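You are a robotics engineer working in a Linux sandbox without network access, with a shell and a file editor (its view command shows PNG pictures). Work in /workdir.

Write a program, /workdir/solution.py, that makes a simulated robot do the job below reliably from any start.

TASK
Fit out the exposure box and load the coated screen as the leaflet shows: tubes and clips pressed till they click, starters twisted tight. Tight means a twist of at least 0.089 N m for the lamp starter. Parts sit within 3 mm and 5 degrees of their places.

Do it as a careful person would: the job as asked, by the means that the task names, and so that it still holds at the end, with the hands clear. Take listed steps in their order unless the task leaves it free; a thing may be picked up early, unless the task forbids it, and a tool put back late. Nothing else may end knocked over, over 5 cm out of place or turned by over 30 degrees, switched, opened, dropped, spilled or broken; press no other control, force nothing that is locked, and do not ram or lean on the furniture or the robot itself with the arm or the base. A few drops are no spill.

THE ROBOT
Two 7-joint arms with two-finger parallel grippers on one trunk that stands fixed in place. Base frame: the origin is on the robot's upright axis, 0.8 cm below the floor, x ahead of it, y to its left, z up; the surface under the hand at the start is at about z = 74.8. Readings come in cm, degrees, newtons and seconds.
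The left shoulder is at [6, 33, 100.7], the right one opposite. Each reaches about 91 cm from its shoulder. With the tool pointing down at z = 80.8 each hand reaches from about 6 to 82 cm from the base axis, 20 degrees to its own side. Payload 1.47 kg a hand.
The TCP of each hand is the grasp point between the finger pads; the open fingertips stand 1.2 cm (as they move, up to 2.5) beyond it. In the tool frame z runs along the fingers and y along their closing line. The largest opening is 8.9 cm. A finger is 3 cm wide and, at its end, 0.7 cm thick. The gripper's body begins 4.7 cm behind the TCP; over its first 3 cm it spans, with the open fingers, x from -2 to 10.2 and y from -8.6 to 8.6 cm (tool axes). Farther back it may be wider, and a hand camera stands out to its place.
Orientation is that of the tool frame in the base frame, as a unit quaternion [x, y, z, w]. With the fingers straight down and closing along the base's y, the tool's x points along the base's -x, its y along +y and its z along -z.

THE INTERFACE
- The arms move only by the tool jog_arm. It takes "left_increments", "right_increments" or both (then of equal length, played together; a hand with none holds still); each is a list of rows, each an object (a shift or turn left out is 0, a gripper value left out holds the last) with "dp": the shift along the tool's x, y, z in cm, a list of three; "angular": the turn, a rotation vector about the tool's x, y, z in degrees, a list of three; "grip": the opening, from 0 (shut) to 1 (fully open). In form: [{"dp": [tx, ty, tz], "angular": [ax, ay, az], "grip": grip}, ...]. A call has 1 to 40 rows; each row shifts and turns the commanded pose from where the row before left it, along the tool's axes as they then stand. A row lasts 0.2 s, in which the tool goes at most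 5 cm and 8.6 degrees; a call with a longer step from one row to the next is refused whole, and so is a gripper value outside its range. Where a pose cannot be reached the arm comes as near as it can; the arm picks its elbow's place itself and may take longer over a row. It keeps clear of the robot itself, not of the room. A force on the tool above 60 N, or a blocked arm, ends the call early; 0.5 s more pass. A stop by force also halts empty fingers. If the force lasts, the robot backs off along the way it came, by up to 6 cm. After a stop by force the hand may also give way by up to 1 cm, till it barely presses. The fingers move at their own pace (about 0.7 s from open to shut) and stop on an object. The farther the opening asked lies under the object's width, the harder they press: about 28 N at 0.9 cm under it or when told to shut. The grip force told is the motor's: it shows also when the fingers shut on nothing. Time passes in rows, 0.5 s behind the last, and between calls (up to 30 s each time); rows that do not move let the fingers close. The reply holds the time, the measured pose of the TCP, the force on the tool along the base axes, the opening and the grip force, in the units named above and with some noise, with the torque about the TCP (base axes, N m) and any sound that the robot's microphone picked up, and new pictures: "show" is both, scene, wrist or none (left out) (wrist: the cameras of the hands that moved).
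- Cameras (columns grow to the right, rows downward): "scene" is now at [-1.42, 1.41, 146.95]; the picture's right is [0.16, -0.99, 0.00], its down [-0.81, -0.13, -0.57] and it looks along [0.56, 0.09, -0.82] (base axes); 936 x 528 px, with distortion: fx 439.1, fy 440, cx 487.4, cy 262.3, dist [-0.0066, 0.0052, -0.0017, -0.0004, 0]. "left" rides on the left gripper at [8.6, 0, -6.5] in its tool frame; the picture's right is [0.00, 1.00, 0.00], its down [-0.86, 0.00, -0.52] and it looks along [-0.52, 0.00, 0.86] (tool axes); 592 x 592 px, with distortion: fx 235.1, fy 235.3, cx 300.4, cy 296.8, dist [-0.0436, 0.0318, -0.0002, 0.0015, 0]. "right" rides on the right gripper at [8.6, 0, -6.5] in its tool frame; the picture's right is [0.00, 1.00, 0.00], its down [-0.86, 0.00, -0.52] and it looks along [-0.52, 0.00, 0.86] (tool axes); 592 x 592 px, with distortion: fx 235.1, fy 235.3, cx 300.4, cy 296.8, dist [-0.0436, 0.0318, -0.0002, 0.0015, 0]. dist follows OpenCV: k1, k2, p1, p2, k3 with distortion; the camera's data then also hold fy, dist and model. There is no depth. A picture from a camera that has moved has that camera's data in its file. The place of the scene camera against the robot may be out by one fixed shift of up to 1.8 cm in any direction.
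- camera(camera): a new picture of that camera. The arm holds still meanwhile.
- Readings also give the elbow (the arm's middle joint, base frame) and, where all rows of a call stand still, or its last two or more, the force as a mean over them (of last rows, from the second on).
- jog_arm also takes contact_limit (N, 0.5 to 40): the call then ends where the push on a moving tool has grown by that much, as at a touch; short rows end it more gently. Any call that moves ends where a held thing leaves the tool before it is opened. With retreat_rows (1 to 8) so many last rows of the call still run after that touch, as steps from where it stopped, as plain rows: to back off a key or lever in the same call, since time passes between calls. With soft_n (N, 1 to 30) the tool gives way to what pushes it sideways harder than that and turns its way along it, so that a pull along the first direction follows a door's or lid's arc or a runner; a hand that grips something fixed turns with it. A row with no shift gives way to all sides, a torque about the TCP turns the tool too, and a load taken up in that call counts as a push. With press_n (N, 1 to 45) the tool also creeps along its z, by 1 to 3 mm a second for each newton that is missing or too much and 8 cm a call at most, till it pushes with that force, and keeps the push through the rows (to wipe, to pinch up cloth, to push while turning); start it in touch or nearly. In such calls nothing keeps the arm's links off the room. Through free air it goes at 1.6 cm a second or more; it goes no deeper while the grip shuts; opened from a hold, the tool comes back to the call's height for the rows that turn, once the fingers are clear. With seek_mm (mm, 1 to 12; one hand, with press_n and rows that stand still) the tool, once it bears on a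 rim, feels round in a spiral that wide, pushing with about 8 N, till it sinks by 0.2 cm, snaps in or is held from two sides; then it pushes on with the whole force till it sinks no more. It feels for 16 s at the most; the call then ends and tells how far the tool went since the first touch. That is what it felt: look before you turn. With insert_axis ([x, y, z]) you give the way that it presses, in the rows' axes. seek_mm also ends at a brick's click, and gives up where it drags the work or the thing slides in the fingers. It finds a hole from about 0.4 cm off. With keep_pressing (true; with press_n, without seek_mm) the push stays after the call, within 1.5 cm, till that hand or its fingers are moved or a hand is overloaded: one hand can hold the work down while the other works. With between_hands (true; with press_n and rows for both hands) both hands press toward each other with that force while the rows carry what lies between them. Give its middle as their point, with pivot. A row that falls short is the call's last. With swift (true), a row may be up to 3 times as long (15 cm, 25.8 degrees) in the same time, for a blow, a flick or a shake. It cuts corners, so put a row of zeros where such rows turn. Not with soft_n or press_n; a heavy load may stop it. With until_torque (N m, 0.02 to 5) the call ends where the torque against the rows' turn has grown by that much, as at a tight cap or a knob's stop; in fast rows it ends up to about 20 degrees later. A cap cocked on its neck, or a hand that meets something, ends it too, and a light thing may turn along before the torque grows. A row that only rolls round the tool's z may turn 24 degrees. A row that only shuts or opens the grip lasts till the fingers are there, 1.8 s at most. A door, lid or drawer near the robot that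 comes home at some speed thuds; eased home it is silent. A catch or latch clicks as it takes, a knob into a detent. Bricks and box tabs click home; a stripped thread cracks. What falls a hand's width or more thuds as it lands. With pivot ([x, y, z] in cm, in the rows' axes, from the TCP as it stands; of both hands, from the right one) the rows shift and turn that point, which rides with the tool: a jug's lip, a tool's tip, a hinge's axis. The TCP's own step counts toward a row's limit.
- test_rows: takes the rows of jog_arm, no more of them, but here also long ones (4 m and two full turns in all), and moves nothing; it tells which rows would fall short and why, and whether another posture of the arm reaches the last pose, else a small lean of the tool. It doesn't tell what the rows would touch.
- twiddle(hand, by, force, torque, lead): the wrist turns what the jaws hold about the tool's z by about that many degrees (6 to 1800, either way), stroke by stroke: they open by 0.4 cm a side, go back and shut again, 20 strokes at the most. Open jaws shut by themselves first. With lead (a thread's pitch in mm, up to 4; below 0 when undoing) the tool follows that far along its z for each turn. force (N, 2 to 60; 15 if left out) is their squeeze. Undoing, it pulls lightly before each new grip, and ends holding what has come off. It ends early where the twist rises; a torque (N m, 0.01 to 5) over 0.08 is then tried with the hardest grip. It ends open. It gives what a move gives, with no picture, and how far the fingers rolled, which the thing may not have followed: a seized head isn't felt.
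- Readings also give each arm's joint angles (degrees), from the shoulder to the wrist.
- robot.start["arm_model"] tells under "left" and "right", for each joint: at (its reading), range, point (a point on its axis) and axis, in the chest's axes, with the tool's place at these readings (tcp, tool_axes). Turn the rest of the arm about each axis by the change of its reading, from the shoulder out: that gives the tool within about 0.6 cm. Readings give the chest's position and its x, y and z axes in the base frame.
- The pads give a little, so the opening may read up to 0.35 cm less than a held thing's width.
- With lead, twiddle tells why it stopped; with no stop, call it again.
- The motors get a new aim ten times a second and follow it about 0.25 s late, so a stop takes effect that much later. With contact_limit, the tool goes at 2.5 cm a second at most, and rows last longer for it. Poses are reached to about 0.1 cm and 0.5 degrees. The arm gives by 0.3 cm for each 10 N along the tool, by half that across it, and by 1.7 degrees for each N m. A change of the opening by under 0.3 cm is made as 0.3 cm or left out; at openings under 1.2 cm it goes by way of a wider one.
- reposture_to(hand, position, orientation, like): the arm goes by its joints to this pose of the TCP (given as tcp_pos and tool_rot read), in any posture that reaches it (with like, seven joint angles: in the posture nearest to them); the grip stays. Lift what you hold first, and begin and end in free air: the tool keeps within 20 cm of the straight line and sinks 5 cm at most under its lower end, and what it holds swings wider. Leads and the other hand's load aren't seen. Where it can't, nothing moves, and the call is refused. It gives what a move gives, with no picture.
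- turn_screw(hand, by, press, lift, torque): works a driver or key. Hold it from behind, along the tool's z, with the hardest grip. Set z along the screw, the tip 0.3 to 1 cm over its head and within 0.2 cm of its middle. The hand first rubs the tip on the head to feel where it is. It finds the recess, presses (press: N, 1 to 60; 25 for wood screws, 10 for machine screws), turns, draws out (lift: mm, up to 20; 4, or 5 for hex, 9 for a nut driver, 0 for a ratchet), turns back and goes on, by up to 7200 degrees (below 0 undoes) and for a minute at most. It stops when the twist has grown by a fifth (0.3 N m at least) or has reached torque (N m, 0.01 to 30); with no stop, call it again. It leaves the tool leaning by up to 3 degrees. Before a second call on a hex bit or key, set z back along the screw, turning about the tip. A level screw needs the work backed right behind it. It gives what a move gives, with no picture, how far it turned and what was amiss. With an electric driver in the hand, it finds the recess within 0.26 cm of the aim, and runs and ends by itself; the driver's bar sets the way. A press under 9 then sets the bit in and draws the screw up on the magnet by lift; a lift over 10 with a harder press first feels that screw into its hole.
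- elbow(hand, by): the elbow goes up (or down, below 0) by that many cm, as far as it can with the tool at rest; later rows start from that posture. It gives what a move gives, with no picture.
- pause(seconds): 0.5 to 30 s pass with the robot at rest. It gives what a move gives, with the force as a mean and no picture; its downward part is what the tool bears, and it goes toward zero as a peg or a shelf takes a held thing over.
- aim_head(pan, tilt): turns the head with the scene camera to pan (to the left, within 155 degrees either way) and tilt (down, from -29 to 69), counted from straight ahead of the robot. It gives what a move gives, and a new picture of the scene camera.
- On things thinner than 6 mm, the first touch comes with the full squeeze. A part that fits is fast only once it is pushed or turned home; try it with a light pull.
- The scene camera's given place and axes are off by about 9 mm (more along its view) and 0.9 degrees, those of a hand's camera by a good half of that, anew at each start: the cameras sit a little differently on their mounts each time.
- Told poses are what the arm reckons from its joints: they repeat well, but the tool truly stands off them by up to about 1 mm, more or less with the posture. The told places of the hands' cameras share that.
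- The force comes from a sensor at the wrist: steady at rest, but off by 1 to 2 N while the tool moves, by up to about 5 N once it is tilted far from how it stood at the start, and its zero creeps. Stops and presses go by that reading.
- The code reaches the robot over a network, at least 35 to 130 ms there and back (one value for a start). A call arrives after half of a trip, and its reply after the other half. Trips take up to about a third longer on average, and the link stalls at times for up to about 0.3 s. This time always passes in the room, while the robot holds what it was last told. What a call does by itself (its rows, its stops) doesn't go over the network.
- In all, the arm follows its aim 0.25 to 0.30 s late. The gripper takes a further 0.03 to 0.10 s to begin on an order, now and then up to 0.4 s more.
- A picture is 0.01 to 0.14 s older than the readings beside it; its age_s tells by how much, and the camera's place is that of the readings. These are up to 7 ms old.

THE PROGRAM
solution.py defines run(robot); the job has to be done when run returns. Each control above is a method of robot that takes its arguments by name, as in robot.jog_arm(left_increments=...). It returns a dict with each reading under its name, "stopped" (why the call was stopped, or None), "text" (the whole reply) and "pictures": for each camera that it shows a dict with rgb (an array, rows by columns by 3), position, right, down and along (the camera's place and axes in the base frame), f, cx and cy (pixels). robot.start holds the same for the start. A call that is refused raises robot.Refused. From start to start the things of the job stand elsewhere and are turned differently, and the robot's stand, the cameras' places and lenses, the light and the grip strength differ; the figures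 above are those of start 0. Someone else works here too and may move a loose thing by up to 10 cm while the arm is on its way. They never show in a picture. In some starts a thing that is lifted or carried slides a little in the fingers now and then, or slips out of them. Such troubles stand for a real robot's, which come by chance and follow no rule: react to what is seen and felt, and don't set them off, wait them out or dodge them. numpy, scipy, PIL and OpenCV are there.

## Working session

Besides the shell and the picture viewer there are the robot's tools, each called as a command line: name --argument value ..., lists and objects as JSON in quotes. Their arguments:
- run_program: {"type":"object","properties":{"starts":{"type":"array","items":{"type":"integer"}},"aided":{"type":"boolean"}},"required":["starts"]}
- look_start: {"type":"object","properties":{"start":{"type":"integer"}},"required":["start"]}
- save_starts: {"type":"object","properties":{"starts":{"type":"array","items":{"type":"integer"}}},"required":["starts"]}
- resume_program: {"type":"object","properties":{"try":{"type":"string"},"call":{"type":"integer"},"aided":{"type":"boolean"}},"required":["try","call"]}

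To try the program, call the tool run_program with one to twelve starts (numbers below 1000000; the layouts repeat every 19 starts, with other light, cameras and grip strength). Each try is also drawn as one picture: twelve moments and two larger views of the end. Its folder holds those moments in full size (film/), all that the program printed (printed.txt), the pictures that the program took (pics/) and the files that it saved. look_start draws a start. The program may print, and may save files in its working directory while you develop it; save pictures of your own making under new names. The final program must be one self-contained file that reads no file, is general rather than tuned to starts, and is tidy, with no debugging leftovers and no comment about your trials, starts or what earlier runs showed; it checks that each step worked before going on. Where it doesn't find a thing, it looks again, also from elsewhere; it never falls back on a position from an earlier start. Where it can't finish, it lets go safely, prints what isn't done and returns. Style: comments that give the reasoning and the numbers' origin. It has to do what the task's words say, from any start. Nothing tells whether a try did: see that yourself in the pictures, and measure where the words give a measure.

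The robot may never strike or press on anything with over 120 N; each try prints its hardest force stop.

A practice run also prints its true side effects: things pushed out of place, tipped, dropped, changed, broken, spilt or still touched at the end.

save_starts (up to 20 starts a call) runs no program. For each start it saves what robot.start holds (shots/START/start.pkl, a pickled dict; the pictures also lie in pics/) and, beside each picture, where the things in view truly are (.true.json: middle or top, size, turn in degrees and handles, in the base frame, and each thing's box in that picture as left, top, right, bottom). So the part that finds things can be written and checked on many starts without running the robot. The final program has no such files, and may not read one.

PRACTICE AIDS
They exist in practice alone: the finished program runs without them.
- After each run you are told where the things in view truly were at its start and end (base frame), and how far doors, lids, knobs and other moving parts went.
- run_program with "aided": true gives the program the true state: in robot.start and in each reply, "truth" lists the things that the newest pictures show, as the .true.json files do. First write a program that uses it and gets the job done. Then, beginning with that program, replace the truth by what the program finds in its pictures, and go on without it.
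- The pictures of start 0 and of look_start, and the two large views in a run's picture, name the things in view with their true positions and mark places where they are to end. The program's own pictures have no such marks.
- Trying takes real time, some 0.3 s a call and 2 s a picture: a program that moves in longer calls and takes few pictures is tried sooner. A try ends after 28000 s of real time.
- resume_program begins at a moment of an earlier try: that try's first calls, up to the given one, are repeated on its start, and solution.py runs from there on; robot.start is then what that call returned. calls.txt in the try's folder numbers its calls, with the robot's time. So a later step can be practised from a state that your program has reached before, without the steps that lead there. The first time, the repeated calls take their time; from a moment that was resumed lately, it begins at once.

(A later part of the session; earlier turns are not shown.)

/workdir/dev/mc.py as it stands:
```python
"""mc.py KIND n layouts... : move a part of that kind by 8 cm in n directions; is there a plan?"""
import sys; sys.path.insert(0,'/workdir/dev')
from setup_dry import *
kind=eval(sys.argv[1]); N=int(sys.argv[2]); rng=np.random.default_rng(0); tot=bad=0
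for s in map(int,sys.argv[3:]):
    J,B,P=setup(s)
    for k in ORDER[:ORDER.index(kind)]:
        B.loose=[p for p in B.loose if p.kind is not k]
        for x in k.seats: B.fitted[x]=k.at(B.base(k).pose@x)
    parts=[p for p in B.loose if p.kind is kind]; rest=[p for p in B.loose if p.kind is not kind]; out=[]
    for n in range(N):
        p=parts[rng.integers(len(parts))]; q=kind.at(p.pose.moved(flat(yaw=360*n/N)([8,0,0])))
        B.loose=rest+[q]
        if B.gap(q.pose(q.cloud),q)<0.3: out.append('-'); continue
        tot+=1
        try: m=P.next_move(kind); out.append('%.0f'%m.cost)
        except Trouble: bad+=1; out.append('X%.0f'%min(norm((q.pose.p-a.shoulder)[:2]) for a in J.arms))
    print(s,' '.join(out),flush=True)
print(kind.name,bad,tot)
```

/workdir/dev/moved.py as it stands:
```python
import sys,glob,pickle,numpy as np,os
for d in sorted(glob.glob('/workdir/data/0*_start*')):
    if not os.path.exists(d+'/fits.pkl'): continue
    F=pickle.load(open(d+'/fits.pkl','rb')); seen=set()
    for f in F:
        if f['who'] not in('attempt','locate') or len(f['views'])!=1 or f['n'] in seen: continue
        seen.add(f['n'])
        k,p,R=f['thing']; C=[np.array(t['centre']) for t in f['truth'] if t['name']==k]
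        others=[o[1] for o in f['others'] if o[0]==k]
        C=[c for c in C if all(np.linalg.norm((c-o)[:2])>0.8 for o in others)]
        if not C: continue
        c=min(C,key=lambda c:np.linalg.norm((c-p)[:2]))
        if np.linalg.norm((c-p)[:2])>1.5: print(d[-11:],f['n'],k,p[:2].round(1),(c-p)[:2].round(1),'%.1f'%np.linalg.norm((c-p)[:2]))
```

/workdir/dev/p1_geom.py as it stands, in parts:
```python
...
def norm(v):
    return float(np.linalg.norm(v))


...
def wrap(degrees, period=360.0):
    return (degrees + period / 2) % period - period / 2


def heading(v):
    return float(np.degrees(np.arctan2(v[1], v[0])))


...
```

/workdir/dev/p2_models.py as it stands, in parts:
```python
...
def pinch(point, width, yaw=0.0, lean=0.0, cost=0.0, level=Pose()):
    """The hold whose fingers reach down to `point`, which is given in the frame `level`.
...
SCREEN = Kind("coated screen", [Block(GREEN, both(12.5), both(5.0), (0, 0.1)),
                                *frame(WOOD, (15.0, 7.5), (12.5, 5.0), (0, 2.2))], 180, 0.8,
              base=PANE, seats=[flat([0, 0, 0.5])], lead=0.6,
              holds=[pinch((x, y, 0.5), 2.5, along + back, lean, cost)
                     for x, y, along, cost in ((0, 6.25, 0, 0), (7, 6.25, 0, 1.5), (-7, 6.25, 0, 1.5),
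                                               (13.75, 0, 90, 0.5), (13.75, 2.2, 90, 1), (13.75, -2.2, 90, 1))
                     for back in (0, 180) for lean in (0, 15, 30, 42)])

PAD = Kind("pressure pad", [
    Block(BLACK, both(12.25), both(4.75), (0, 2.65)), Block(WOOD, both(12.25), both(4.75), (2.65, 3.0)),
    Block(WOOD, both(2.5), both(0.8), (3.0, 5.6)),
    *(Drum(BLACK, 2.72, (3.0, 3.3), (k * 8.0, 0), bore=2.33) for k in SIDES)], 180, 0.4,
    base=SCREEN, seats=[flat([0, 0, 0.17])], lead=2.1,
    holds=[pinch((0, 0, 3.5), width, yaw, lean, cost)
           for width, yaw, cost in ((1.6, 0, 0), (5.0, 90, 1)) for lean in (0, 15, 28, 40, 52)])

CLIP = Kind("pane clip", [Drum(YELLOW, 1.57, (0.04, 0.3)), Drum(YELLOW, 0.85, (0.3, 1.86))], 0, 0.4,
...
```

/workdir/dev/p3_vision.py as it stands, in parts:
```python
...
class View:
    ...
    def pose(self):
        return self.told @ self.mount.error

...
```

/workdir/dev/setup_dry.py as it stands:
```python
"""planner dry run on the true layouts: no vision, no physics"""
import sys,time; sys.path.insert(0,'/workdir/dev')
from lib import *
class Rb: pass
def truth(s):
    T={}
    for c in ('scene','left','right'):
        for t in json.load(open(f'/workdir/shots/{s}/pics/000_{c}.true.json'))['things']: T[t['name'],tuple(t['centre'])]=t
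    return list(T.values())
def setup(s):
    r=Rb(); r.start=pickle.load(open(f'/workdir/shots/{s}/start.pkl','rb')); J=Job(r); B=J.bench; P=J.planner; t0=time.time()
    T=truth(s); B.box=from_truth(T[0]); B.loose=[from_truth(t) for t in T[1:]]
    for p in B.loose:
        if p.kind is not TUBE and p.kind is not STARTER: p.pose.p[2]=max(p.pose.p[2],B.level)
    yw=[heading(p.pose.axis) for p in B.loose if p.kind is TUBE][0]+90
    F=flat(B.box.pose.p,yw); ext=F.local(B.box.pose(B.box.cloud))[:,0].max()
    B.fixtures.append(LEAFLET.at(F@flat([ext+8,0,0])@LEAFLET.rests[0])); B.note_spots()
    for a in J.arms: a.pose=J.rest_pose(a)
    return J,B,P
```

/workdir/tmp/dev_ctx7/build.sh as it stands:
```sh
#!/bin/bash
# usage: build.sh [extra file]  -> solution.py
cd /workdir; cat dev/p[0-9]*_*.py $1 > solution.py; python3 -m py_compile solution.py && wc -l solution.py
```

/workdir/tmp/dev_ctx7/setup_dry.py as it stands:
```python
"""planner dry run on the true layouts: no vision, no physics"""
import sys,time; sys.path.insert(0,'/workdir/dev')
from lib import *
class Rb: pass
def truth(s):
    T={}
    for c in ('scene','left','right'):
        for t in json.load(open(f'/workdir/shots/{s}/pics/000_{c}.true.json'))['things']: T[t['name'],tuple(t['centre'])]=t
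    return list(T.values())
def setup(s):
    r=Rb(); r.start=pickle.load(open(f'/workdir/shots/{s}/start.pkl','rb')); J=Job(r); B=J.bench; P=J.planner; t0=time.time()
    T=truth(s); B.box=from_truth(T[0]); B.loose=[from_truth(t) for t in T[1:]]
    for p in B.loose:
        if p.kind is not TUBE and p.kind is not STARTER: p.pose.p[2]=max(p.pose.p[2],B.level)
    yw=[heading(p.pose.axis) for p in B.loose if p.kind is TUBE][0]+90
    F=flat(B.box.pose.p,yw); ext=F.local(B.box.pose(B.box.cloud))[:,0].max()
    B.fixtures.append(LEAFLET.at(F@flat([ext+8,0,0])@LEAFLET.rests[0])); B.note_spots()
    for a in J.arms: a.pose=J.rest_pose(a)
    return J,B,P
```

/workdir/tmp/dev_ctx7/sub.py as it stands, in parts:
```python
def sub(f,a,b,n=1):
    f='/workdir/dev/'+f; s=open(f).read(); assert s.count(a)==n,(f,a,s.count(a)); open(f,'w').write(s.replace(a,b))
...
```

```bash
cd /workdir && cat dev/p1_geom.py dev/p3_vision.py
```

```text
import collections
import contextlib
import copy
import functools
import itertools
import re

import cv2
import numpy as np
from scipy.spatial.transform import Rotation

UP = np.array([0.0, 0.0, 1.0])
LEVEL = 1 - UP  # times a vector: its level part


# ---------------------------------------------------------------- geometry

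def vec(*values):
    return np.array(values, float)


def norm(v):
    return float(np.linalg.norm(v))


def unit(v):
    v = np.asarray(v, float)
    return v / np.maximum(np.linalg.norm(v, axis=-1, keepdims=True), 1e-12)


def wrap(degrees, period=360.0):
    return (degrees + period / 2) % period - period / 2


def heading(v):
    return float(np.degrees(np.arctan2(v[1], v[0])))


def turn(rotvec):
    """Rotation matrix of a rotation vector in degrees."""
    return cv2.Rodrigues(np.radians(np.asarray(rotvec, float)))[0]


def turn_of(R):
    return Rotation.from_matrix(R).as_rotvec(degrees=True)


def angle_between(a, b):
    return float(np.degrees(np.arccos(np.clip(np.dot(unit(a), unit(b)), -1, 1))))


def swing(a, b):
    """The least turn that takes direction a to direction b."""
    return unit(np.cross(a, b)) * angle_between(a, b)


class Pose:
    """A rigid frame; pose @ pose chains frames, pose(points) maps points out of it."""

    def __init__(self, p=(0, 0, 0), R=None):
        self.p = np.array(p, float)
        self.R = np.eye(3) if R is None else np.array(R, float)

    def __matmul__(self, other):
        return Pose(self(other.p), self.R @ other.R)

    def __call__(self, points):
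        return np.asarray(points, float) @ self.R.T + self.p

    def inv(self):
        return Pose(-self.R.T @ self.p, self.R.T)

    def local(self, points):
        return (np.asarray(points, float) - self.p) @ self.R

    def moved(self, shift):
        return Pose(self.p + shift, self.R)

    def nudged(self, step, pivot=None):
        """Shifted by step[:3] and turned by step[3:] about the pivot or its own origin, in outer axes."""
        pivot, R = self.p if pivot is None else pivot, turn(step[3:])
        return Pose(pivot + R @ (self.p - pivot) + step[:3], R @ self.R)

    def step_to(self, other):
        return np.r_[other.p - self.p, turn_of(other.R @ self.R.T)]

    @property
    def yaw(self):
        return heading(self.R[:, 0])

    @property
    def axis(self):
        return self.R[:, 2]


def flat(p=(0, 0, 0), yaw=0.0):
    return Pose(p, turn([0, 0, yaw]))


def lying(p=(0, 0, 0)):
    """The frame of a round thing on its side: its z along x, its x down."""
    return Pose(p, turn([0, 90, 0]))


def aimed(p, yaw, lean=(0, 0)):
    """Tool pose, fingers down, with its camera facing `yaw`, leant about its level x and y axes.

    A positive lean about y brings the camera's side of the hand up."""
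    return Pose(p, turn([0, 0, yaw]) @ turn([lean[0], lean[1], 0]) @ np.diag([-1.0, 1.0, -1.0]))


def yaw_and_lean(pose):
    """The inverse of aimed()."""
    lean = swing(-UP, pose.axis)
    yaw = heading(turn(-lean) @ -pose.R[:, 0])
    return yaw, (turn([0, 0, -yaw]) @ lean)[:2]


class Block:
    """A cuboid along the axes of its thing."""

    def __init__(self, paint, x, y, z):
        span = np.sort(np.array([x, y, z], float), axis=1)
        self.paint, self.middle, self.half = paint, span.mean(1), (span[:, 1] - span[:, 0]) / 2

    def hit(self, origin, rays):
        inverse = 1 / np.where(np.abs(rays) < 1e-9, 1e-9, rays)
        mid, reach = (self.middle - origin) * inverse, self.half * np.abs(inverse)
        near, far = (mid - reach).max(1), (mid + reach).min(1)
        return np.where((near < far) & (near > 0), near, np.inf)

    def distance(self, points):
        q = np.abs(points - self.middle) - self.half
        return np.linalg.norm(np.maximum(q, 0), axis=-1) + np.minimum(q.max(-1), 0)

    def cloud(self):
        """Points all through it, the closer together the smaller it is."""
        steps = [np.linspace(-h, h, 2 * int(np.sqrt(h) + 0.6) + 1) for h in self.half]
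        return np.array(list(itertools.product(*steps))) + self.middle

    def edges(self, eye, spacing):
        """Points and directions along the edges that have a face toward the eye."""
        points, tangents, side = [np.zeros((0, 3))], [np.zeros((0, 3))], eye - self.middle
        for a, b, c in ((0, 1, 2), (1, 2, 0), (2, 0, 1)):
            length = self.half[a] - 0.15  # corners are rounded, so stay off them
            if length < 0.1:
                continue
            n = min(int(2 * length / spacing) + 1, 40)
            for sb, sc in itertools.product((-1, 1), repeat=2):
                if sb * side[b] > self.half[b] or sc * side[c] > self.half[c]:
                    p = np.empty((n, 3))
                    p[:, a] = (2 * np.arange(n) + 1 - n) / n * length
                    p[:, b], p[:, c] = sb * self.half[b], sc * self.half[c]
                    points.append(p + self.middle)
                    tangents.append(np.tile(np.eye(3)[a], (n, 1)))
        return np.vstack(points), np.vstack(tangents)


class Drum:
    """A cylinder along the z of its thing; with a bore, a ring."""

    def __init__(self, paint, radius, z, at=(0, 0), bore=0.0):
        self.paint, self.radius, self.bore = paint, radius, bore
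        self.middle, self.half = vec(*at, (z[0] + z[1]) / 2), vec(radius, radius, abs(z[1] - z[0]) / 2)

    def hit(self, origin, rays):
        o = origin - self.middle
        a = np.maximum((rays[:, :2] ** 2).sum(1), 1e-12)
        mid = -(rays[:, :2] @ o[:2]) / a
        miss = o[:2] @ o[:2] - a * mid ** 2
        inverse = 1 / np.where(np.abs(rays[:, 2]) < 1e-9, 1e-9, rays[:, 2])
        chord = np.sqrt(np.maximum(self.radius ** 2 - miss, 0) / a)
        near = np.maximum(mid - chord, -o[2] * inverse - self.half[2] * np.abs(inverse))
        far = np.minimum(mid + chord, -o[2] * inverse + self.half[2] * np.abs(inverse))
        if self.bore:
            chord = np.sqrt(np.maximum(self.bore ** 2 - miss, 0) / a)
            near = np.where(np.abs(near - mid) < chord, mid + chord, near)
        return np.where((near < far) & (near > 0), near, np.inf)

    def distance(self, points):
        p = points - self.middle
        radial = np.hypot(p[..., 0], p[..., 1])
        side = np.maximum(radial - self.radius, self.bore - radial) if self.bore else radial - self.radius
        cap = np.abs(p[..., 2]) - self.half[2]
        return np.hypot(np.maximum(side, 0), np.maximum(cap, 0)) + np.minimum(np.maximum(side, cap), 0)

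    def cloud(self):
        ring = [vec(0, 0, 0)] + [flat(yaw=yaw)([self.radius, 0, 0]) for yaw in range(0, 360, 45)]
        heights = np.linspace(-self.half[2], self.half[2], 2 * int(np.sqrt(self.half[2]) + 0.7) + 1)
        return np.array([p + z * UP for p in ring for z in heights]) + self.middle

    def edges(self, eye, spacing):
        """Points and directions along the rims and the two lines where the side turns away."""
        n = int(np.clip(2 * np.pi * self.radius / spacing, 16, 48))
        angles = np.arange(n) * 2 * np.pi / n
        radial = np.c_[np.cos(angles), np.sin(angles), np.zeros(n)]
        points, tangents = [], []
        for radius, end in itertools.product({self.radius, self.bore} - {0.0}, (-1, 1)):
            points.append(radial * radius + end * self.half[2] * UP)
            tangents.append(np.cross(UP, radial))
        side = (eye - self.middle)[:2]
        if norm(side) > self.radius:
            n = min(int(2 * self.half[2] / spacing) + 1, 40)
            heights = (2 * np.arange(n) + 1 - n) / n * self.half[2]
            for sign in (-1, 1):
                a = np.arctan2(side[1], side[0]) + sign * np.arccos(self.radius / norm(side))
                points.append(self.radius * vec(np.cos(a), np.sin(a), 0) + heights[:, None] * UP)
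                tangents.append(np.tile(UP, (n, 1)))
        return np.vstack(points) + self.middle, np.vstack(tangents)


class Thing:
    """Solids that move together."""

    def __init__(self, solids, pose, kind=None):
        self.solids, self.pose, self.kind = solids, pose, kind
        self.ends_known = self.upside_down = False  # a starter's ends look alike; only its socket tells
        self.weight = self.tip = 0.0  # what the hand bears of it (N), and the degrees by which it is carried tipped up
        low = np.min([s.middle - s.half for s in solids], 0)
        high = np.max([s.middle + s.half for s in solids], 0)
        self.hull = Block(None, *zip(low, high))

    def cloud(self):
        return np.vstack([s.cloud() for s in self.solids])

    def at(self, pose):
        twin = copy.copy(self)
        twin.pose = pose
        return twin

    def levelled(self, pose, rests=None):
        """The nearest pose in which it would rest on a level surface."""
        rest = min(rests or self.kind.rests, key=lambda r: abs(r.axis[2] - pose.axis[2]))
        axis = unit(pose.axis * LEVEL) * rest.axis[0] + UP * rest.axis[2]
        return pose.nudged(np.r_[0, 0, 0, swing(pose.axis, axis)], pose(self.solids[0].middle))

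    def distance(self, points, beyond=3.0):
        """Signed distance of points; farther than `beyond`, that to the bounding block."""
        local = self.pose.local(points)
        result = self.hull.distance(local)
        near = result < beyond
        if near.any():
            local = local[near]
            result[near] = np.min([s.distance(local) for s in self.solids], 0)
        return result


def cast(things, origin, rays):
    """For each ray: the distance to the first solid, its paint and the index of its thing."""
    depth, paint, owner = np.full(len(rays), np.inf), np.zeros(len(rays), int), np.full(len(rays), -1)
    for k, thing in enumerate(things):
        o, d = thing.pose.local(origin), rays @ thing.pose.R
        inside = thing.hull.distance(o) <= 0
        some = np.arange(len(rays)) if inside else np.flatnonzero(thing.hull.hit(o, d) < depth)
        if len(some):
            for solid in thing.solids:
                if solid.paint != CLEAR:
                    t = solid.hit(o, d[some])
                    first = t < depth[some]
                    depth[some[first]], paint[some[first]], owner[some[first]] = t[first], solid.paint, k
    return depth, paint, owner


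# ---------------------------------------------------------------- seeing

MOUNT_SIGMA = vec(0.4, 0.4, 0.4, 0.6, 0.6, 0.6)  # how far a hand's camera may sit off, in cm and degrees


class View:
    """One picture, with the camera's place and how much each pixel looks like each paint."""

    def __init__(self, picture, mount=None, hand=None):
        axes = np.array([picture["right"], picture["down"], picture["along"]], float).T
        self.told = Pose(picture["position"], Rotation.from_matrix(axes).as_matrix())
        self.focal = vec(picture["f"], picture.get("fy", picture["f"]))
        self.centre = vec(picture["cx"], picture["cy"])
        self.dist = np.array(picture.get("dist", np.zeros(5)), float)
        self.size = vec(*picture["rgb"].shape[1::-1])
        self.mount = mount or Mount()
        self.hand = hand or []  # the gripper's own parts, which hide what is behind them
        self.soft = cv2.GaussianBlur(picture["rgb"].astype(np.float32), (0, 0), 0.7)
        # Logarithms of colour ratios do not change with the light's strength. The bench is
        # grey, so its median takes out the colour cast. The 4 keeps noise in the dark small.
        r, g, b = np.moveaxis(np.log(self.soft + 4), 2, 0)
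        light, red, blue = np.log(self.soft.mean(2) + 4), r - g, b - g
        grey = (light > 4.1) & (light < 5.4) & (np.abs(red) < 0.16) & (np.abs(blue + 0.1) < 0.18)
        for _ in range(2):
            if grey.sum() > 500:
                light, red, blue = (m - np.median(m[grey]) for m in (light, red, blue))
                grey &= (np.abs(red) < 0.06) & (np.abs(blue) < 0.08)
        self.tones = np.dstack([light, red, blue])

    def likeness(self, paint, pixels):
        """A measure that rises by about 1 from the usual surroundings into this paint."""
        light, red, blue = cv2.split(sample(self.tones, pixels))
        if paint == YELLOW:
            return np.clip((-blue - 0.3) / 0.6, 0, 1.5)
        if paint == GREEN:
            return np.clip(-red / 0.7, -0.3, 1)
        if paint == BLUE:
            return np.clip((blue - red) / 0.5, 0, 1)
        if paint == LILAC:
            return np.clip((blue + 0.5 * red) / 0.3, -0.5, 1.2)
        if paint == BLACK:
            return -light / 0.8
        if paint == STEEL:
            return (np.minimum(blue - red, 0.1) - 0.6 * light) / 0.5
        if paint == WHITE:
            return (1.5 * np.minimum(blue - red, 0.0) + light) / 0.5
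        return np.clip((red - blue) / 0.4, 0, 2)

    @property
    def pose(self):
        return self.told @ self.mount.error

    def project(self, points, pose=None):
        q = (pose or self.pose).local(points)
        depth = np.maximum(q[..., 2], 0.1)
        x, y = np.clip(q[..., 0] / depth, -2, 2), np.clip(q[..., 1] / depth, -2, 2)
        k1, k2, p1, p2, k3 = self.dist
        r2 = x * x + y * y
        k = 1 + r2 * (k1 + r2 * (k2 + r2 * k3))
        return np.stack([x * k + 2 * p1 * x * y + p2 * (r2 + 2 * x * x),
                         y * k + 2 * p2 * x * y + p1 * (r2 + 2 * y * y)], -1) * self.focal + self.centre

    def rays(self, pixels):
        spot = ((np.asarray(pixels, float) - self.centre) / self.focal).reshape(-1, 1, 2)
        spot = cv2.undistortPointsIter(spot, np.eye(3), self.dist, None, None, (3, 20, 1e-7)).reshape(-1, 2)
        return unit(np.c_[spot, np.ones(len(spot))]) @ self.pose.R.T

    def depths(self, things):
        """How far every eighth pixel sees before one of the things, or the hand, is in the way."""
        grid = np.mgrid[4:self.size[0]:8, 4:self.size[1]:8].T
        depth = cast([*self.hand, *things], self.pose.p, self.rays(grid))[0].reshape(grid.shape[:2])
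        return cv2.erode(np.minimum(depth, 1e3).astype(np.float32), np.ones((2, 2)))

    def shows(self, pixels, border=4):
        return ((pixels > border) & (pixels < self.size - 1 - border)).all(-1)

    def sees(self, point, things):
        """Whether a point is well inside the picture, with none of the things in front of it."""
        way = point - self.pose.p
        hidden = cast([*self.hand, *things], self.pose.p, unit(way)[None])[0][0] < norm(way)
        return self.shows(self.project(point), 15) and not hidden


class Mount:
    """How a camera truly sits against its told place, in the camera's own axes."""

    def __init__(self):
        self.error = Pose()


def sample(image, pixels):
    """Values of an image at an (n, m, 2) array of pixel places."""
    return cv2.remap(image, pixels.astype(np.float32), None, cv2.INTER_LINEAR, borderMode=cv2.BORDER_REPLICATE)


def borders(thing, eye, grain, scene):
    """Points on the thing's edges where the paint changes, for an eye that resolves `grain` radians.

    Returns the points, their tangents, the way out of the more telling paint, and that paint."""
    spacing = 4 * grain * norm(thing.pose.p - eye)
    local, tangent = (np.vstack(a) for a in zip(*(
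        s.edges(thing.pose.local(eye), spacing) for s in thing.solids if s.paint > PLAIN)))
    points, tangent = thing.pose(local), tangent @ thing.pose.R.T
    rays = unit(points - eye)
    across = unit(np.cross(rays, tangent))
    far, paint, _ = cast(scene, eye, np.vstack([rays, rays - 1.3 * grain * across, rays + 1.3 * grain * across]))
    if thing.kind is WEIGHT and thing.pose.axis[2] < 0.9:  # its tops shine only while they mirror the ceiling
        paint[paint == SHINY] = STEEL
    _, one, other = paint.reshape(3, -1)
    keep = (far[:len(rays)] > np.linalg.norm(points - eye, axis=1) - 0.06) & (one != other)
    keep &= (np.minimum(one, other) >= UNKNOWN) & (np.maximum(one, other) > PLAIN)
    return [a[keep] for a in (points, tangent, across * np.sign(one - other)[:, None], np.maximum(one, other))]


def outline(thing, view, others):
    """The borders in a view: points in the thing's frame, their outward normals in the picture, paints."""
    points, tangent, out, paint = borders(thing, view.pose.p, 1 / view.focal[0], {thing, *others, *view.hand})
    here = view.project(points)
    along = unit(view.project(points + 0.02 * tangent) - here)
    normal = np.c_[-along[:, 1], along[:, 0]]
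    normal *= np.sign((normal * (view.project(points + 0.02 * out) - here)).sum(1))[:, None]
    shown = view.shows(here)
    return thing.pose.local(points[shown]), normal[shown], paint[shown]


def find_edges(view, pixels, normal, paint, reach):
    """Along each normal: how far off the edge lies (pixels), and how clear it is (0 to 1).

    The paint's likeness picks the edge. The step in plain colour then fixes it to a fraction
    of a pixel, since ratios lean toward the darker side."""
    steps = np.arange(-reach - 3, reach + 3.01, 0.5)
    line = pixels[:, None] + steps[:, None] * normal[:, None]
    along = np.c_[-normal[:, 1], normal[:, 0]][:, None]
    fall = np.zeros((len(pixels), len(steps) - 12))
    for p in np.unique(paint):
        for look in (WHITE, STEEL) if p == SHINY else (p,):
            profile = sum(view.likeness(look, (line + k * along)[paint == p]) for k in (-1, 0, 1)) / 3
            fall[paint == p] = np.maximum(fall[paint == p], profile[:, 3:-9] - profile[:, 9:-3])
    best = np.argmax(np.minimum(fall, 0.8 + 0.1 * fall) * np.exp(-0.5 * (steps[6:-6] / reach) ** 2), 1)
    rows = np.arange(len(best))
    clear = np.clip((fall[rows, best] - 0.08) / 0.25, 0, 1)
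    colour = sum(sample(view.soft, line + k * along) for k in (-0.8, 0, 0.8))
    near = colour[rows[:, None], best[:, None] + np.arange(13)]
    step = unit(near[:, 10] - near[:, 2])
    slope = ((near[:, 2:] - near[:, :-2]) * step[:, None]).sum(2)
    top = 2 + np.argmax(slope[:, 2:-2], 1)
    a, b, c = (slope[rows, top + k] for k in (-2, 0, 2))
    fine = np.clip((a - c) / np.minimum(2 * (a - 2 * b + c), -1e-6), -0.5, 0.5)
    return steps[best + 1 + top] + fine, clear


def fit(thing, views, others, sigma, reaches=(6, 3, 2, 2), about=None, riders=(), mount=None):
    """Move the thing, and its riders with it, till the outline lies on the pictures' edges.

    sigma tells how far it may be off: shifts (cm) and turns (degrees), in the frame `about` if one is
    given. With `mount`, that camera's error is solved for as well, from the thing and the finger pads.
    Returns the thing's new pose and the share of its outline that was found there."""
    about = about or Pose(thing.pose.p)
    basis = np.kron(np.eye(2), about.R) * np.asarray(sigma, float)
    others = [t for t in others if t is not thing and t not in riders]
    first_error = mount.error if mount else None
    x = np.zeros(12 if mount else 6)
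    pose, share = thing.pose, 0.0

    def poses(x):
        return thing.pose.nudged(basis @ x[:6], about.p), first_error.nudged(MOUNT_SIGMA * x[6:]) if mount else None

    def misses(x):
        moved, error = poses(x)
        return np.concatenate([((v.project(points if fixed else moved(points), v.told @ error if v.mount is mount else None)
                                 - edge) * normal).sum(1) for v, fixed, points, normal, edge, _ in found])

    for reach in reaches:
        group = [t.at(pose @ thing.pose.inv() @ t.pose) for t in (thing, *riders)]
        found, worth = [], []
        for view in views:
            for seen in group + (view.hand if view.mount is mount else []):
                fixed = seen not in group
                local, normal, paint = outline(seen, view, [] if fixed else others + group)
                if len(local):
                    points = seen.pose(local)
                    pixels = view.project(points)
                    off, clear = find_edges(view, pixels, normal, paint, reach)
                    found.append((view, fixed, points if fixed else pose.local(points), normal,
                                  pixels + off[:, None] * normal, clear))
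                    # Points of one outline share their errors, so each counts less the more there are.
                    worth.append(clear * (4 / len(views) if fixed else 2) / np.sqrt(len(clear)))
        if sum(len(f[2]) for f in found) < 8:
            return pose, 0.0
        clear = np.concatenate([f[5] for f in found])
        miss = misses(x)
        slopes = np.array([misses(x + 1e-3 * e) - miss for e in np.eye(len(x))]).T / 1e-3
        step = np.zeros(len(x))
        for scale in (0.7, 0.5, 0.35, 0.25, 0.25):  # false edges lose their weight bit by bit
            weight = np.concatenate(worth) / (1 + ((miss + slopes @ step) / (scale * reach)) ** 2) ** 2
            step = -np.linalg.solve(slopes.T @ (slopes * weight[:, None]) + np.eye(len(x)),
                                    slopes.T @ (weight * miss) + x)
        x += step
        share = float(np.mean(clear * (np.abs(miss + slopes @ step) < 1.0)))
        pose, error = poses(x)
        if mount:
            mount.error = error
    return pose, share


def fit_in_hand(part, tool, view, others, suspect):
    """The pose of a held part, from the camera of the hand that holds it.

    Mostly it sits as it was taken, which is known better than one picture can tell. But held off
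    its middle it sags, by up to 6 degrees in a weak grip, and it can slide or turn between the pads.
    Edges behind it can feign that, so it is looked into only where there is cause to suspect it."""
    pinched = tool @ Pose([0, 0, 1.5])
    sag = np.cross(UP, part.pose.p - pinched.p) / 10  # a unit vector at a lever of 10 cm
    slack = np.r_[0, 0, 0, np.abs(sag @ tool.R)]
    pose, share = fit(part, [view], others, slack + (0.08, 0.04, 0.05, 0.5, 1.0, 0.3), (8, 4, 3, 2), pinched)
    local, normal, _ = outline(part.at(pose), view, others)
    best, lead = pose if share > SURE else part.pose, 0.03
    steps = [np.r_[0, 0, 0, degrees * sag] for degrees in (-4, -2, 2, 4, 6, 8) if norm(sag) > 0.3 and share < 0.75]
    # A small part would look the same anywhere on the line of sight, and has no leverage to turn far.
    slide, turns = (0.6, (4, 8, 13, 18, 24, 30)) if part.kind.size > 5 else (0.1, (4, 8))
    if suspect or share < SURE / 2:
        steps += [np.r_[k * slide * tool.R[:, 0] - down * UP, 0, 0, 0] for k in (-1, 0, 1) for down in (0, 0.6)]
        steps += [np.r_[0, 0, 0, k * degrees * tool.R[:, 1]] for degrees in turns for k in SIDES]
    for step in steps if len(local) else ():
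        other, better = fit(part.at(pose.nudged(step, pinched.p)), [view], others,
                            slack + (slide / 2, 0.04, 0.2, 0.5, 2.0, 0.3), (8, 4, 3, 2), pinched)
        # Of the points that tell the two poses apart, a third more must speak for the new one.
        apart = np.abs(((view.project(other(local)) - view.project(pose(local))) * normal).sum(1)) > 1.5
        gain = better - share - apart.mean() / 3
        if gain > lead and apart.sum() > 4 and better > LIKELY:
            best, lead = other, gain
    return best


def level_maps(views, depths, paints, grid, z):
    """For each paint, a map of the level plane at height z: its mean likeness over the views.

    Also tells how many views see each place."""
    points = np.dstack([grid, np.full(grid.shape[:2], z)])
    total, count = {paint: 0.0 for paint in paints}, 0.0
    for view, depth in zip(views, depths):
        pixels = view.project(points)
        limit = cv2.remap(depth, (pixels / 8 - 0.5).astype(np.float32), None, cv2.INTER_NEAREST)
        seen = view.shows(pixels) & (np.linalg.norm(points - view.pose.p, axis=2) < limit)
        count = count + seen
        for paint in paints:
            total[paint] = total[paint] + seen * view.likeness(paint, pixels)
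    return {paint: (total[paint] / np.where(count, count, np.nan)).astype(np.float32) for paint in paints}, count


def suggest(kind, rest, views, known, ground, area, number):
    """The poses in an area at which such a thing stands out most, resting so on a ground at that height.

    Pairs of probes straddle its outline as seen from above, each at the height of its own edge.
    They are slid over the level maps at every yaw."""
    cell, depths = kind.cell, [view.depths(known) for view in views]
    grid = np.stack(np.meshgrid(*(np.arange(*span, cell) for span in area), indexing="ij"), -1)
    nx, ny = grid.shape[:2]
    toppled = kind is WEIGHT and rest.axis[2] < 0.9
    shapes = [Thing(solids, rest) for solids in ([kind.solids[:3:2]] if toppled else kind.sought)]
    points, _, out, paint = map(np.concatenate, zip(*(borders(s, 400 * UP, cell / 1600, [s]) for s in shapes)))
    some = np.concatenate([np.random.default_rng(0).choice(np.flatnonzero(paint == p), min(n, 40), replace=False)
                           for p, n in zip(*np.unique(paint, return_counts=True))])
    points, out, paint = points[some], out[some], paint[some]
    level = np.round(points[:, 2] / cell).astype(int)
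    radius = np.hypot(points[:, 0], points[:, 1]).max()
    rim = int(radius / cell) + 4
    maps = {}
    for k in set(level):
        means, count = level_maps(views, depths, set(paint[level == k]), grid, ground + k * cell)
        maps.update({(p, k): np.pad(mean, rim, constant_values=np.nan) for p, mean in means.items()})
    period = kind.period or (0 if rest.axis[2] > 0.9 else 360 if toppled else 180)
    best, best_yaw = np.zeros((2, nx, ny), np.float32)
    for yaw in np.arange(-period / 2, period / 2 + 0.1, np.degrees(cell / radius)):
        score = np.zeros((nx, ny), np.float32)
        inner, outer = (np.round(flat(yaw=yaw)(points + gap * cell * out)[:, :2] / cell).astype(int) + rim
                        for gap in (-0.7, 1.2))
        for p, k, (a, b), (c, d) in zip(paint, level, inner, outer):
            rise = maps[p, k][a:a + nx, b:b + ny] - maps[p, k][c:c + nx, d:d + ny]
            score += np.fmax(rise / (np.abs(rise) + 0.25), -0.2)  # no pair may outvote the rest
        best_yaw[score > best] = yaw
        best = np.maximum(best, score)
    best *= count / (count + 2)  # what few views see is more often chance
    found = []
    while len(found) < number and best.max() > 0:
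        a, b = np.unravel_index(np.argmax(best), best.shape)
        found.append(flat([*grid[a, b], ground], best_yaw[a, b]) @ rest)
        best[max(a - 3, 0):a + 4, max(b - 3, 0):b + 4] = 0
    return found
```

```bash
cd /workdir && export OMP_NUM_THREADS=1 OPENBLAS_NUM_THREADS=1 && cat dev/sub.py && python3 - <<'E'
import sys; sys.path.insert(0,'dev')
from sub import *
sub('p2_models.py','''                     for x, y, along, cost in ((0, 6.25, 0, 0), (7, 6.25, 0, 1.5), (-7, 6.25, 0, 1.5),
                                               (13.75, 0, 90, 0.5), (13.75, 2.2, 90, 1), (13.75, -2.2, 90, 1))
''','''                     for x, y, along, cost in (*((x, 6.25, 0, x * x / 33) for x in (0, 7, -7, 10, -10)),
                                               *((13.75, y, 90, 0.5 + y * y / 10) for y in (0, 2.2, -2.2)))
''')
sub('p2_models.py','''    holds=[pinch((0, 0, 3.5), width, yaw, lean, cost)
           for width, yaw, cost in ((1.6, 0, 0), (5.0, 90, 1)) for lean in (0, 15, 28, 40, 52)])
''','''    holds=[pinch((x, 0, 3.5), width, yaw, lean, cost)
           for x, width, yaw, cost in ((0, 1.6, 0, 0), (-1.8, 1.6, 0, 2), (0, 5.0, 90, 1)) for lean in (0, 15, 28, 40, 46, 52)])
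''')
E
(python3 dev/mc.py PAD 16 9 11 14 17 & python3 dev/mc.py SCREEN 8 2 3 4 5; wait)
```

```text
def sub(f,a,b,n=1):
    f='/workdir/dev/'+f; s=open(f).read(); assert s.count(a)==n,(f,a,s.count(a)); open(f,'w').write(s.replace(a,b))
def between(f,a,b,new):
    """replace from the start of a up to (not including) b"""
    f='/workdir/dev/'+f; s=open(f).read(); assert s.count(a)==1,(f,a,s.count(a)); i=s.index(a); j=s.index(b,i+1) if b else len(s); open(f,'w').write(s[:i]+new+s[j:])
9 X89 X90 - - - - - - - - 5 5 6 8 X85 X87
11 X86 X87 X84 12 9 - - - 3 3 3 4 5 8 11 X85
2 X94 X94 8 5 3 5 9 10
14 X92 X90 X88 8 7 5 - - - - - 10 X82 X85 X88 X90
17 X88 X88 X87 9 - - - - - - - 5 6 5 13 X86
pressure pad 19 41
3 X93 11 8 4 3 4 8 X90
4 X87 8 5 2 2 2 7 -
5 X95 X94 8 5 4 4 7 11
coated screen 7 31
```

```bash
cd /workdir && export OMP_NUM_THREADS=1 OPENBLAS_NUM_THREADS=1 && python3 dev/moved.py; python3 - <<'E'
import sys; sys.path.insert(0,'dev')
from setup_dry import *
for s in range(19):
    J,B,P=setup(s); o=[]
    for p in B.loose:
        if p.kind in (PAD,SCREEN):
            a=min(J.arms,key=lambda a:norm((p.pose.p-a.shoulder)[:2]))
            o.append('%s %s r%.0f yaw-az %.0f z%.1f'%(p.kind.name[-6:],p.pose.p[:2].round(),norm((p.pose.p-a.shoulder)[:2]),wrap(p.pose.yaw-heading(p.pose.p-a.shoulder),180),p.pose.p[2]-B.level))
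    print(s,' | '.join(o))
E
```

```text
/024_start0 591 acrylic pane [35.4 63.1] [-0.9 -2.9] 3.1
024_start20 275 lamp starter [ 47.1 -11.6] [ 7.1 -6.1] 9.3
024_start25 307 lamp starter [ 56.5 -10.9] [-10.3  10.6] 14.7
025_start23 435 pane clip [ 57.8 -42.8] [6.9 6. ] 9.1
025_start25 158 lamp starter [56.  -2.3] [-5.3 -5.7] 7.8
025_start28 525 lamp starter [ 50.6 -10.3] [6.5 6.6] 9.2
025_start29 380 lamp starter [26.8 36.9] [18.8 19.5] 27.1
026_start39 227 lamp starter [48.9 -2.8] [ 5.5 -3.1] 6.3
026_start40 751 coated screen [86.4 62.2] [0.7 1.9] 2.0
026_start40 754 coated screen [86.5 61.7] [0.6 2.4] 2.4
026_start40 768 coated screen [86.4 61.6] [0.7 2.5] 2.6
026_start40 771 coated screen [86.5 61.6] [0.6 2.5] 2.5
026_start40 785 coated screen [86.5 61.6] [0.7 2.6] 2.7
026_start40 788 coated screen [86.5 61.6] [0.7 2.6] 2.6
026_start40 803 coated screen [86.5 61.6] [0.7 2.6] 2.7
026_start40 806 coated screen [86.6 61.6] [0.6 2.6] 2.6
026_start40 821 coated screen [86.4 62. ] [0.9 2.2] 2.4
026_start40 824 coated screen [86.6 62.3] [0.7 1.9] 2.1
026_start41 644 pane clip [ 49. -33.] [-4.4 -3.3] 5.6
026_start44 77 lamp tube [ 48.7 -13.1] [0.7 2.9] 3.0
032_start48 1045 pane clip [ 71.7 -31.6] [-5.   2.6] 5.6
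032_start53 394 lamp starter [ 55.2 -18.5] [-4.1 -6.3] 7.6
032_start59 292 lamp starter [55.6 -6.1] [2.3 1.2] 2.6
035_start46 228 lamp starter [ 52.2 -17.9] [ 5.7 -3.9] 6.9
035_start48 39 lamp tube [50.5 -9.9] [ 0.4 -4. ] 4.0
035_start50 599 pressure pad [ 66.5 -39.1] [ 8.1 -3.2] 8.7
035_start51 411 lamp starter [ 43.7 -24.3] [ 7.7 -1. ] 7.8
035_start52 215 lamp starter [59.4  4. ] [-4.5 -6.1] 7.6
036_start64 232 lamp starter [ 55.5 -16. ] [-0.7 -5.2] 5.2
036_start66 716 pressure pad [81.8 -3.2] [ 7.8 -0.9] 7.9
0 screen [68. 65.] r69 yaw-az 13 z0.6 | re pad [ 65. -19.] r61 yaw-az 89 z0.6
1 screen [76. 64.] r76 yaw-az 40 z0.5 | re pad [ 71. -19.] r67 yaw-az 65 z0.5
2 screen [87. 64.] r87 yaw-az 55 z0.6 | re pad [ 73. -10.] r71 yaw-az 60 z0.6
3 screen [89. 53.] r85 yaw-az 66 z0.6 | re pad [ 72. -24.] r67 yaw-az 68 z0.6
4 screen [85. 32.] r79 yaw-az 82 z0.6 | re pad [ 72. -42.] r66 yaw-az 58 z0.6
5 screen [92. 50.] r87 yaw-az 59 z0.6 | re pad [ 71. -34.] r65 yaw-az -44 z0.5
6 screen [83. 67.] r84 yaw-az 33 z0.6 | re pad [ 78. -21.] r73 yaw-az -60 z0.6
7 screen [70. 52.] r67 yaw-az 76 z0.6 | re pad [ 72. -22.] r67 yaw-az 81 z0.6
8 screen [74. 56.] r72 yaw-az -80 z0.6 | re pad [ 77. -22.] r72 yaw-az 62 z0.4
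9 screen [61. 76.] r70 yaw-az -78 z0.6 | re pad [82. -3.] r82 yaw-az -45 z0.4
10 screen [72. 69.] r75 yaw-az -17 z0.6 | re pad [73. -9.] r71 yaw-az 73 z0.6
11 screen [53. 68.] r58 yaw-az 68 z0.6 | re pad [79. -3.] r79 yaw-az 47 z0.5
12 screen [82. 39.] r77 yaw-az -20 z0.6 | re pad [ 67. -39.] r61 yaw-az 71 z0.5
13 screen [81. 49.] r77 yaw-az 79 z0.6 | re pad [ 78. -34.] r72 yaw-az 51 z0.5
14 screen [75. 78.] r83 yaw-az -46 z0.6 | re pad [84.  0.] r85 yaw-az 23 z0.5
15 screen [74. 46.] r69 yaw-az 78 z0.6 | re pad [ 77. -30.] r71 yaw-az 84 z0.5
16 screen [60. 68.] r64 yaw-az 61 z0.6 | re pad [75. -5.] r74 yaw-az 33 z0.5
17 screen [62. 71.] r67 yaw-az 56 z0.6 | re pad [81. -4.] r80 yaw-az 2 z0.6
18 screen [72. 70.] r75 yaw-az 79 z0.6 | re pad [ 70. -19.] r65 yaw-az 88 z0.6
```

```bash
cd /workdir && export OMP_NUM_THREADS=1 OPENBLAS_NUM_THREADS=1 && python3 - <<'E'
import sys; sys.path.insert(0,'dev')
from sub import *
sub('p2_models.py','''                     for x, y, along, cost in (*((x, 6.25, 0, x * x / 33) for x in (0, 7, -7, 10, -10)),
                                               *((13.75, y, 90, 0.5 + y * y / 10) for y in (0, 2.2, -2.2)))
''','''                     for x, y, along, cost in ((0, 6.25, 0, 0), (7, 6.25, 0, 1.5), (-7, 6.25, 0, 1.5),
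                                               (13.75, 0, 90, 0.5), (13.75, 2.2, 90, 1), (13.75, -2.2, 90, 1))
''')
sub('p2_models.py','''    holds=[pinch((x, 0, 3.5), width, yaw, lean, cost)
           for x, width, yaw, cost in ((0, 1.6, 0, 0), (-1.8, 1.6, 0, 2), (0, 5.0, 90, 1)) for lean in (0, 15, 28, 40, 46, 52)])
''','''    holds=[pinch((0, 0, 3.5), width, yaw, lean, cost)
           for width, yaw, cost in ((1.6, 0, 0), (5.0, 90, 1)) for lean in (0, 15, 28, 40, 52)])
''')
E
mkdir -p tmp/dev_ctx9 && cp dev/*.py tmp/dev_ctx9/; dev/build.sh dev/dbg.py; df -h /workdir | tail -1; du -sh data runs; cat dev/keep.sh
```

```text
1991 solution.py
/dev/vda        252G   11G   71G  14% /
3.0G	data
3.4G	runs
#!/bin/bash
# keep.sh 024 -> copies runs/024_start* (pics, fits, log) to data/
cd /workdir; for d in runs/$1_start*; do n=data/$(basename $d); mkdir -p $n; cp -r $d/pics $d/fits.pkl $d/log.txt $n/ 2>/dev/null; done; df -h /workdir | tail -1
```

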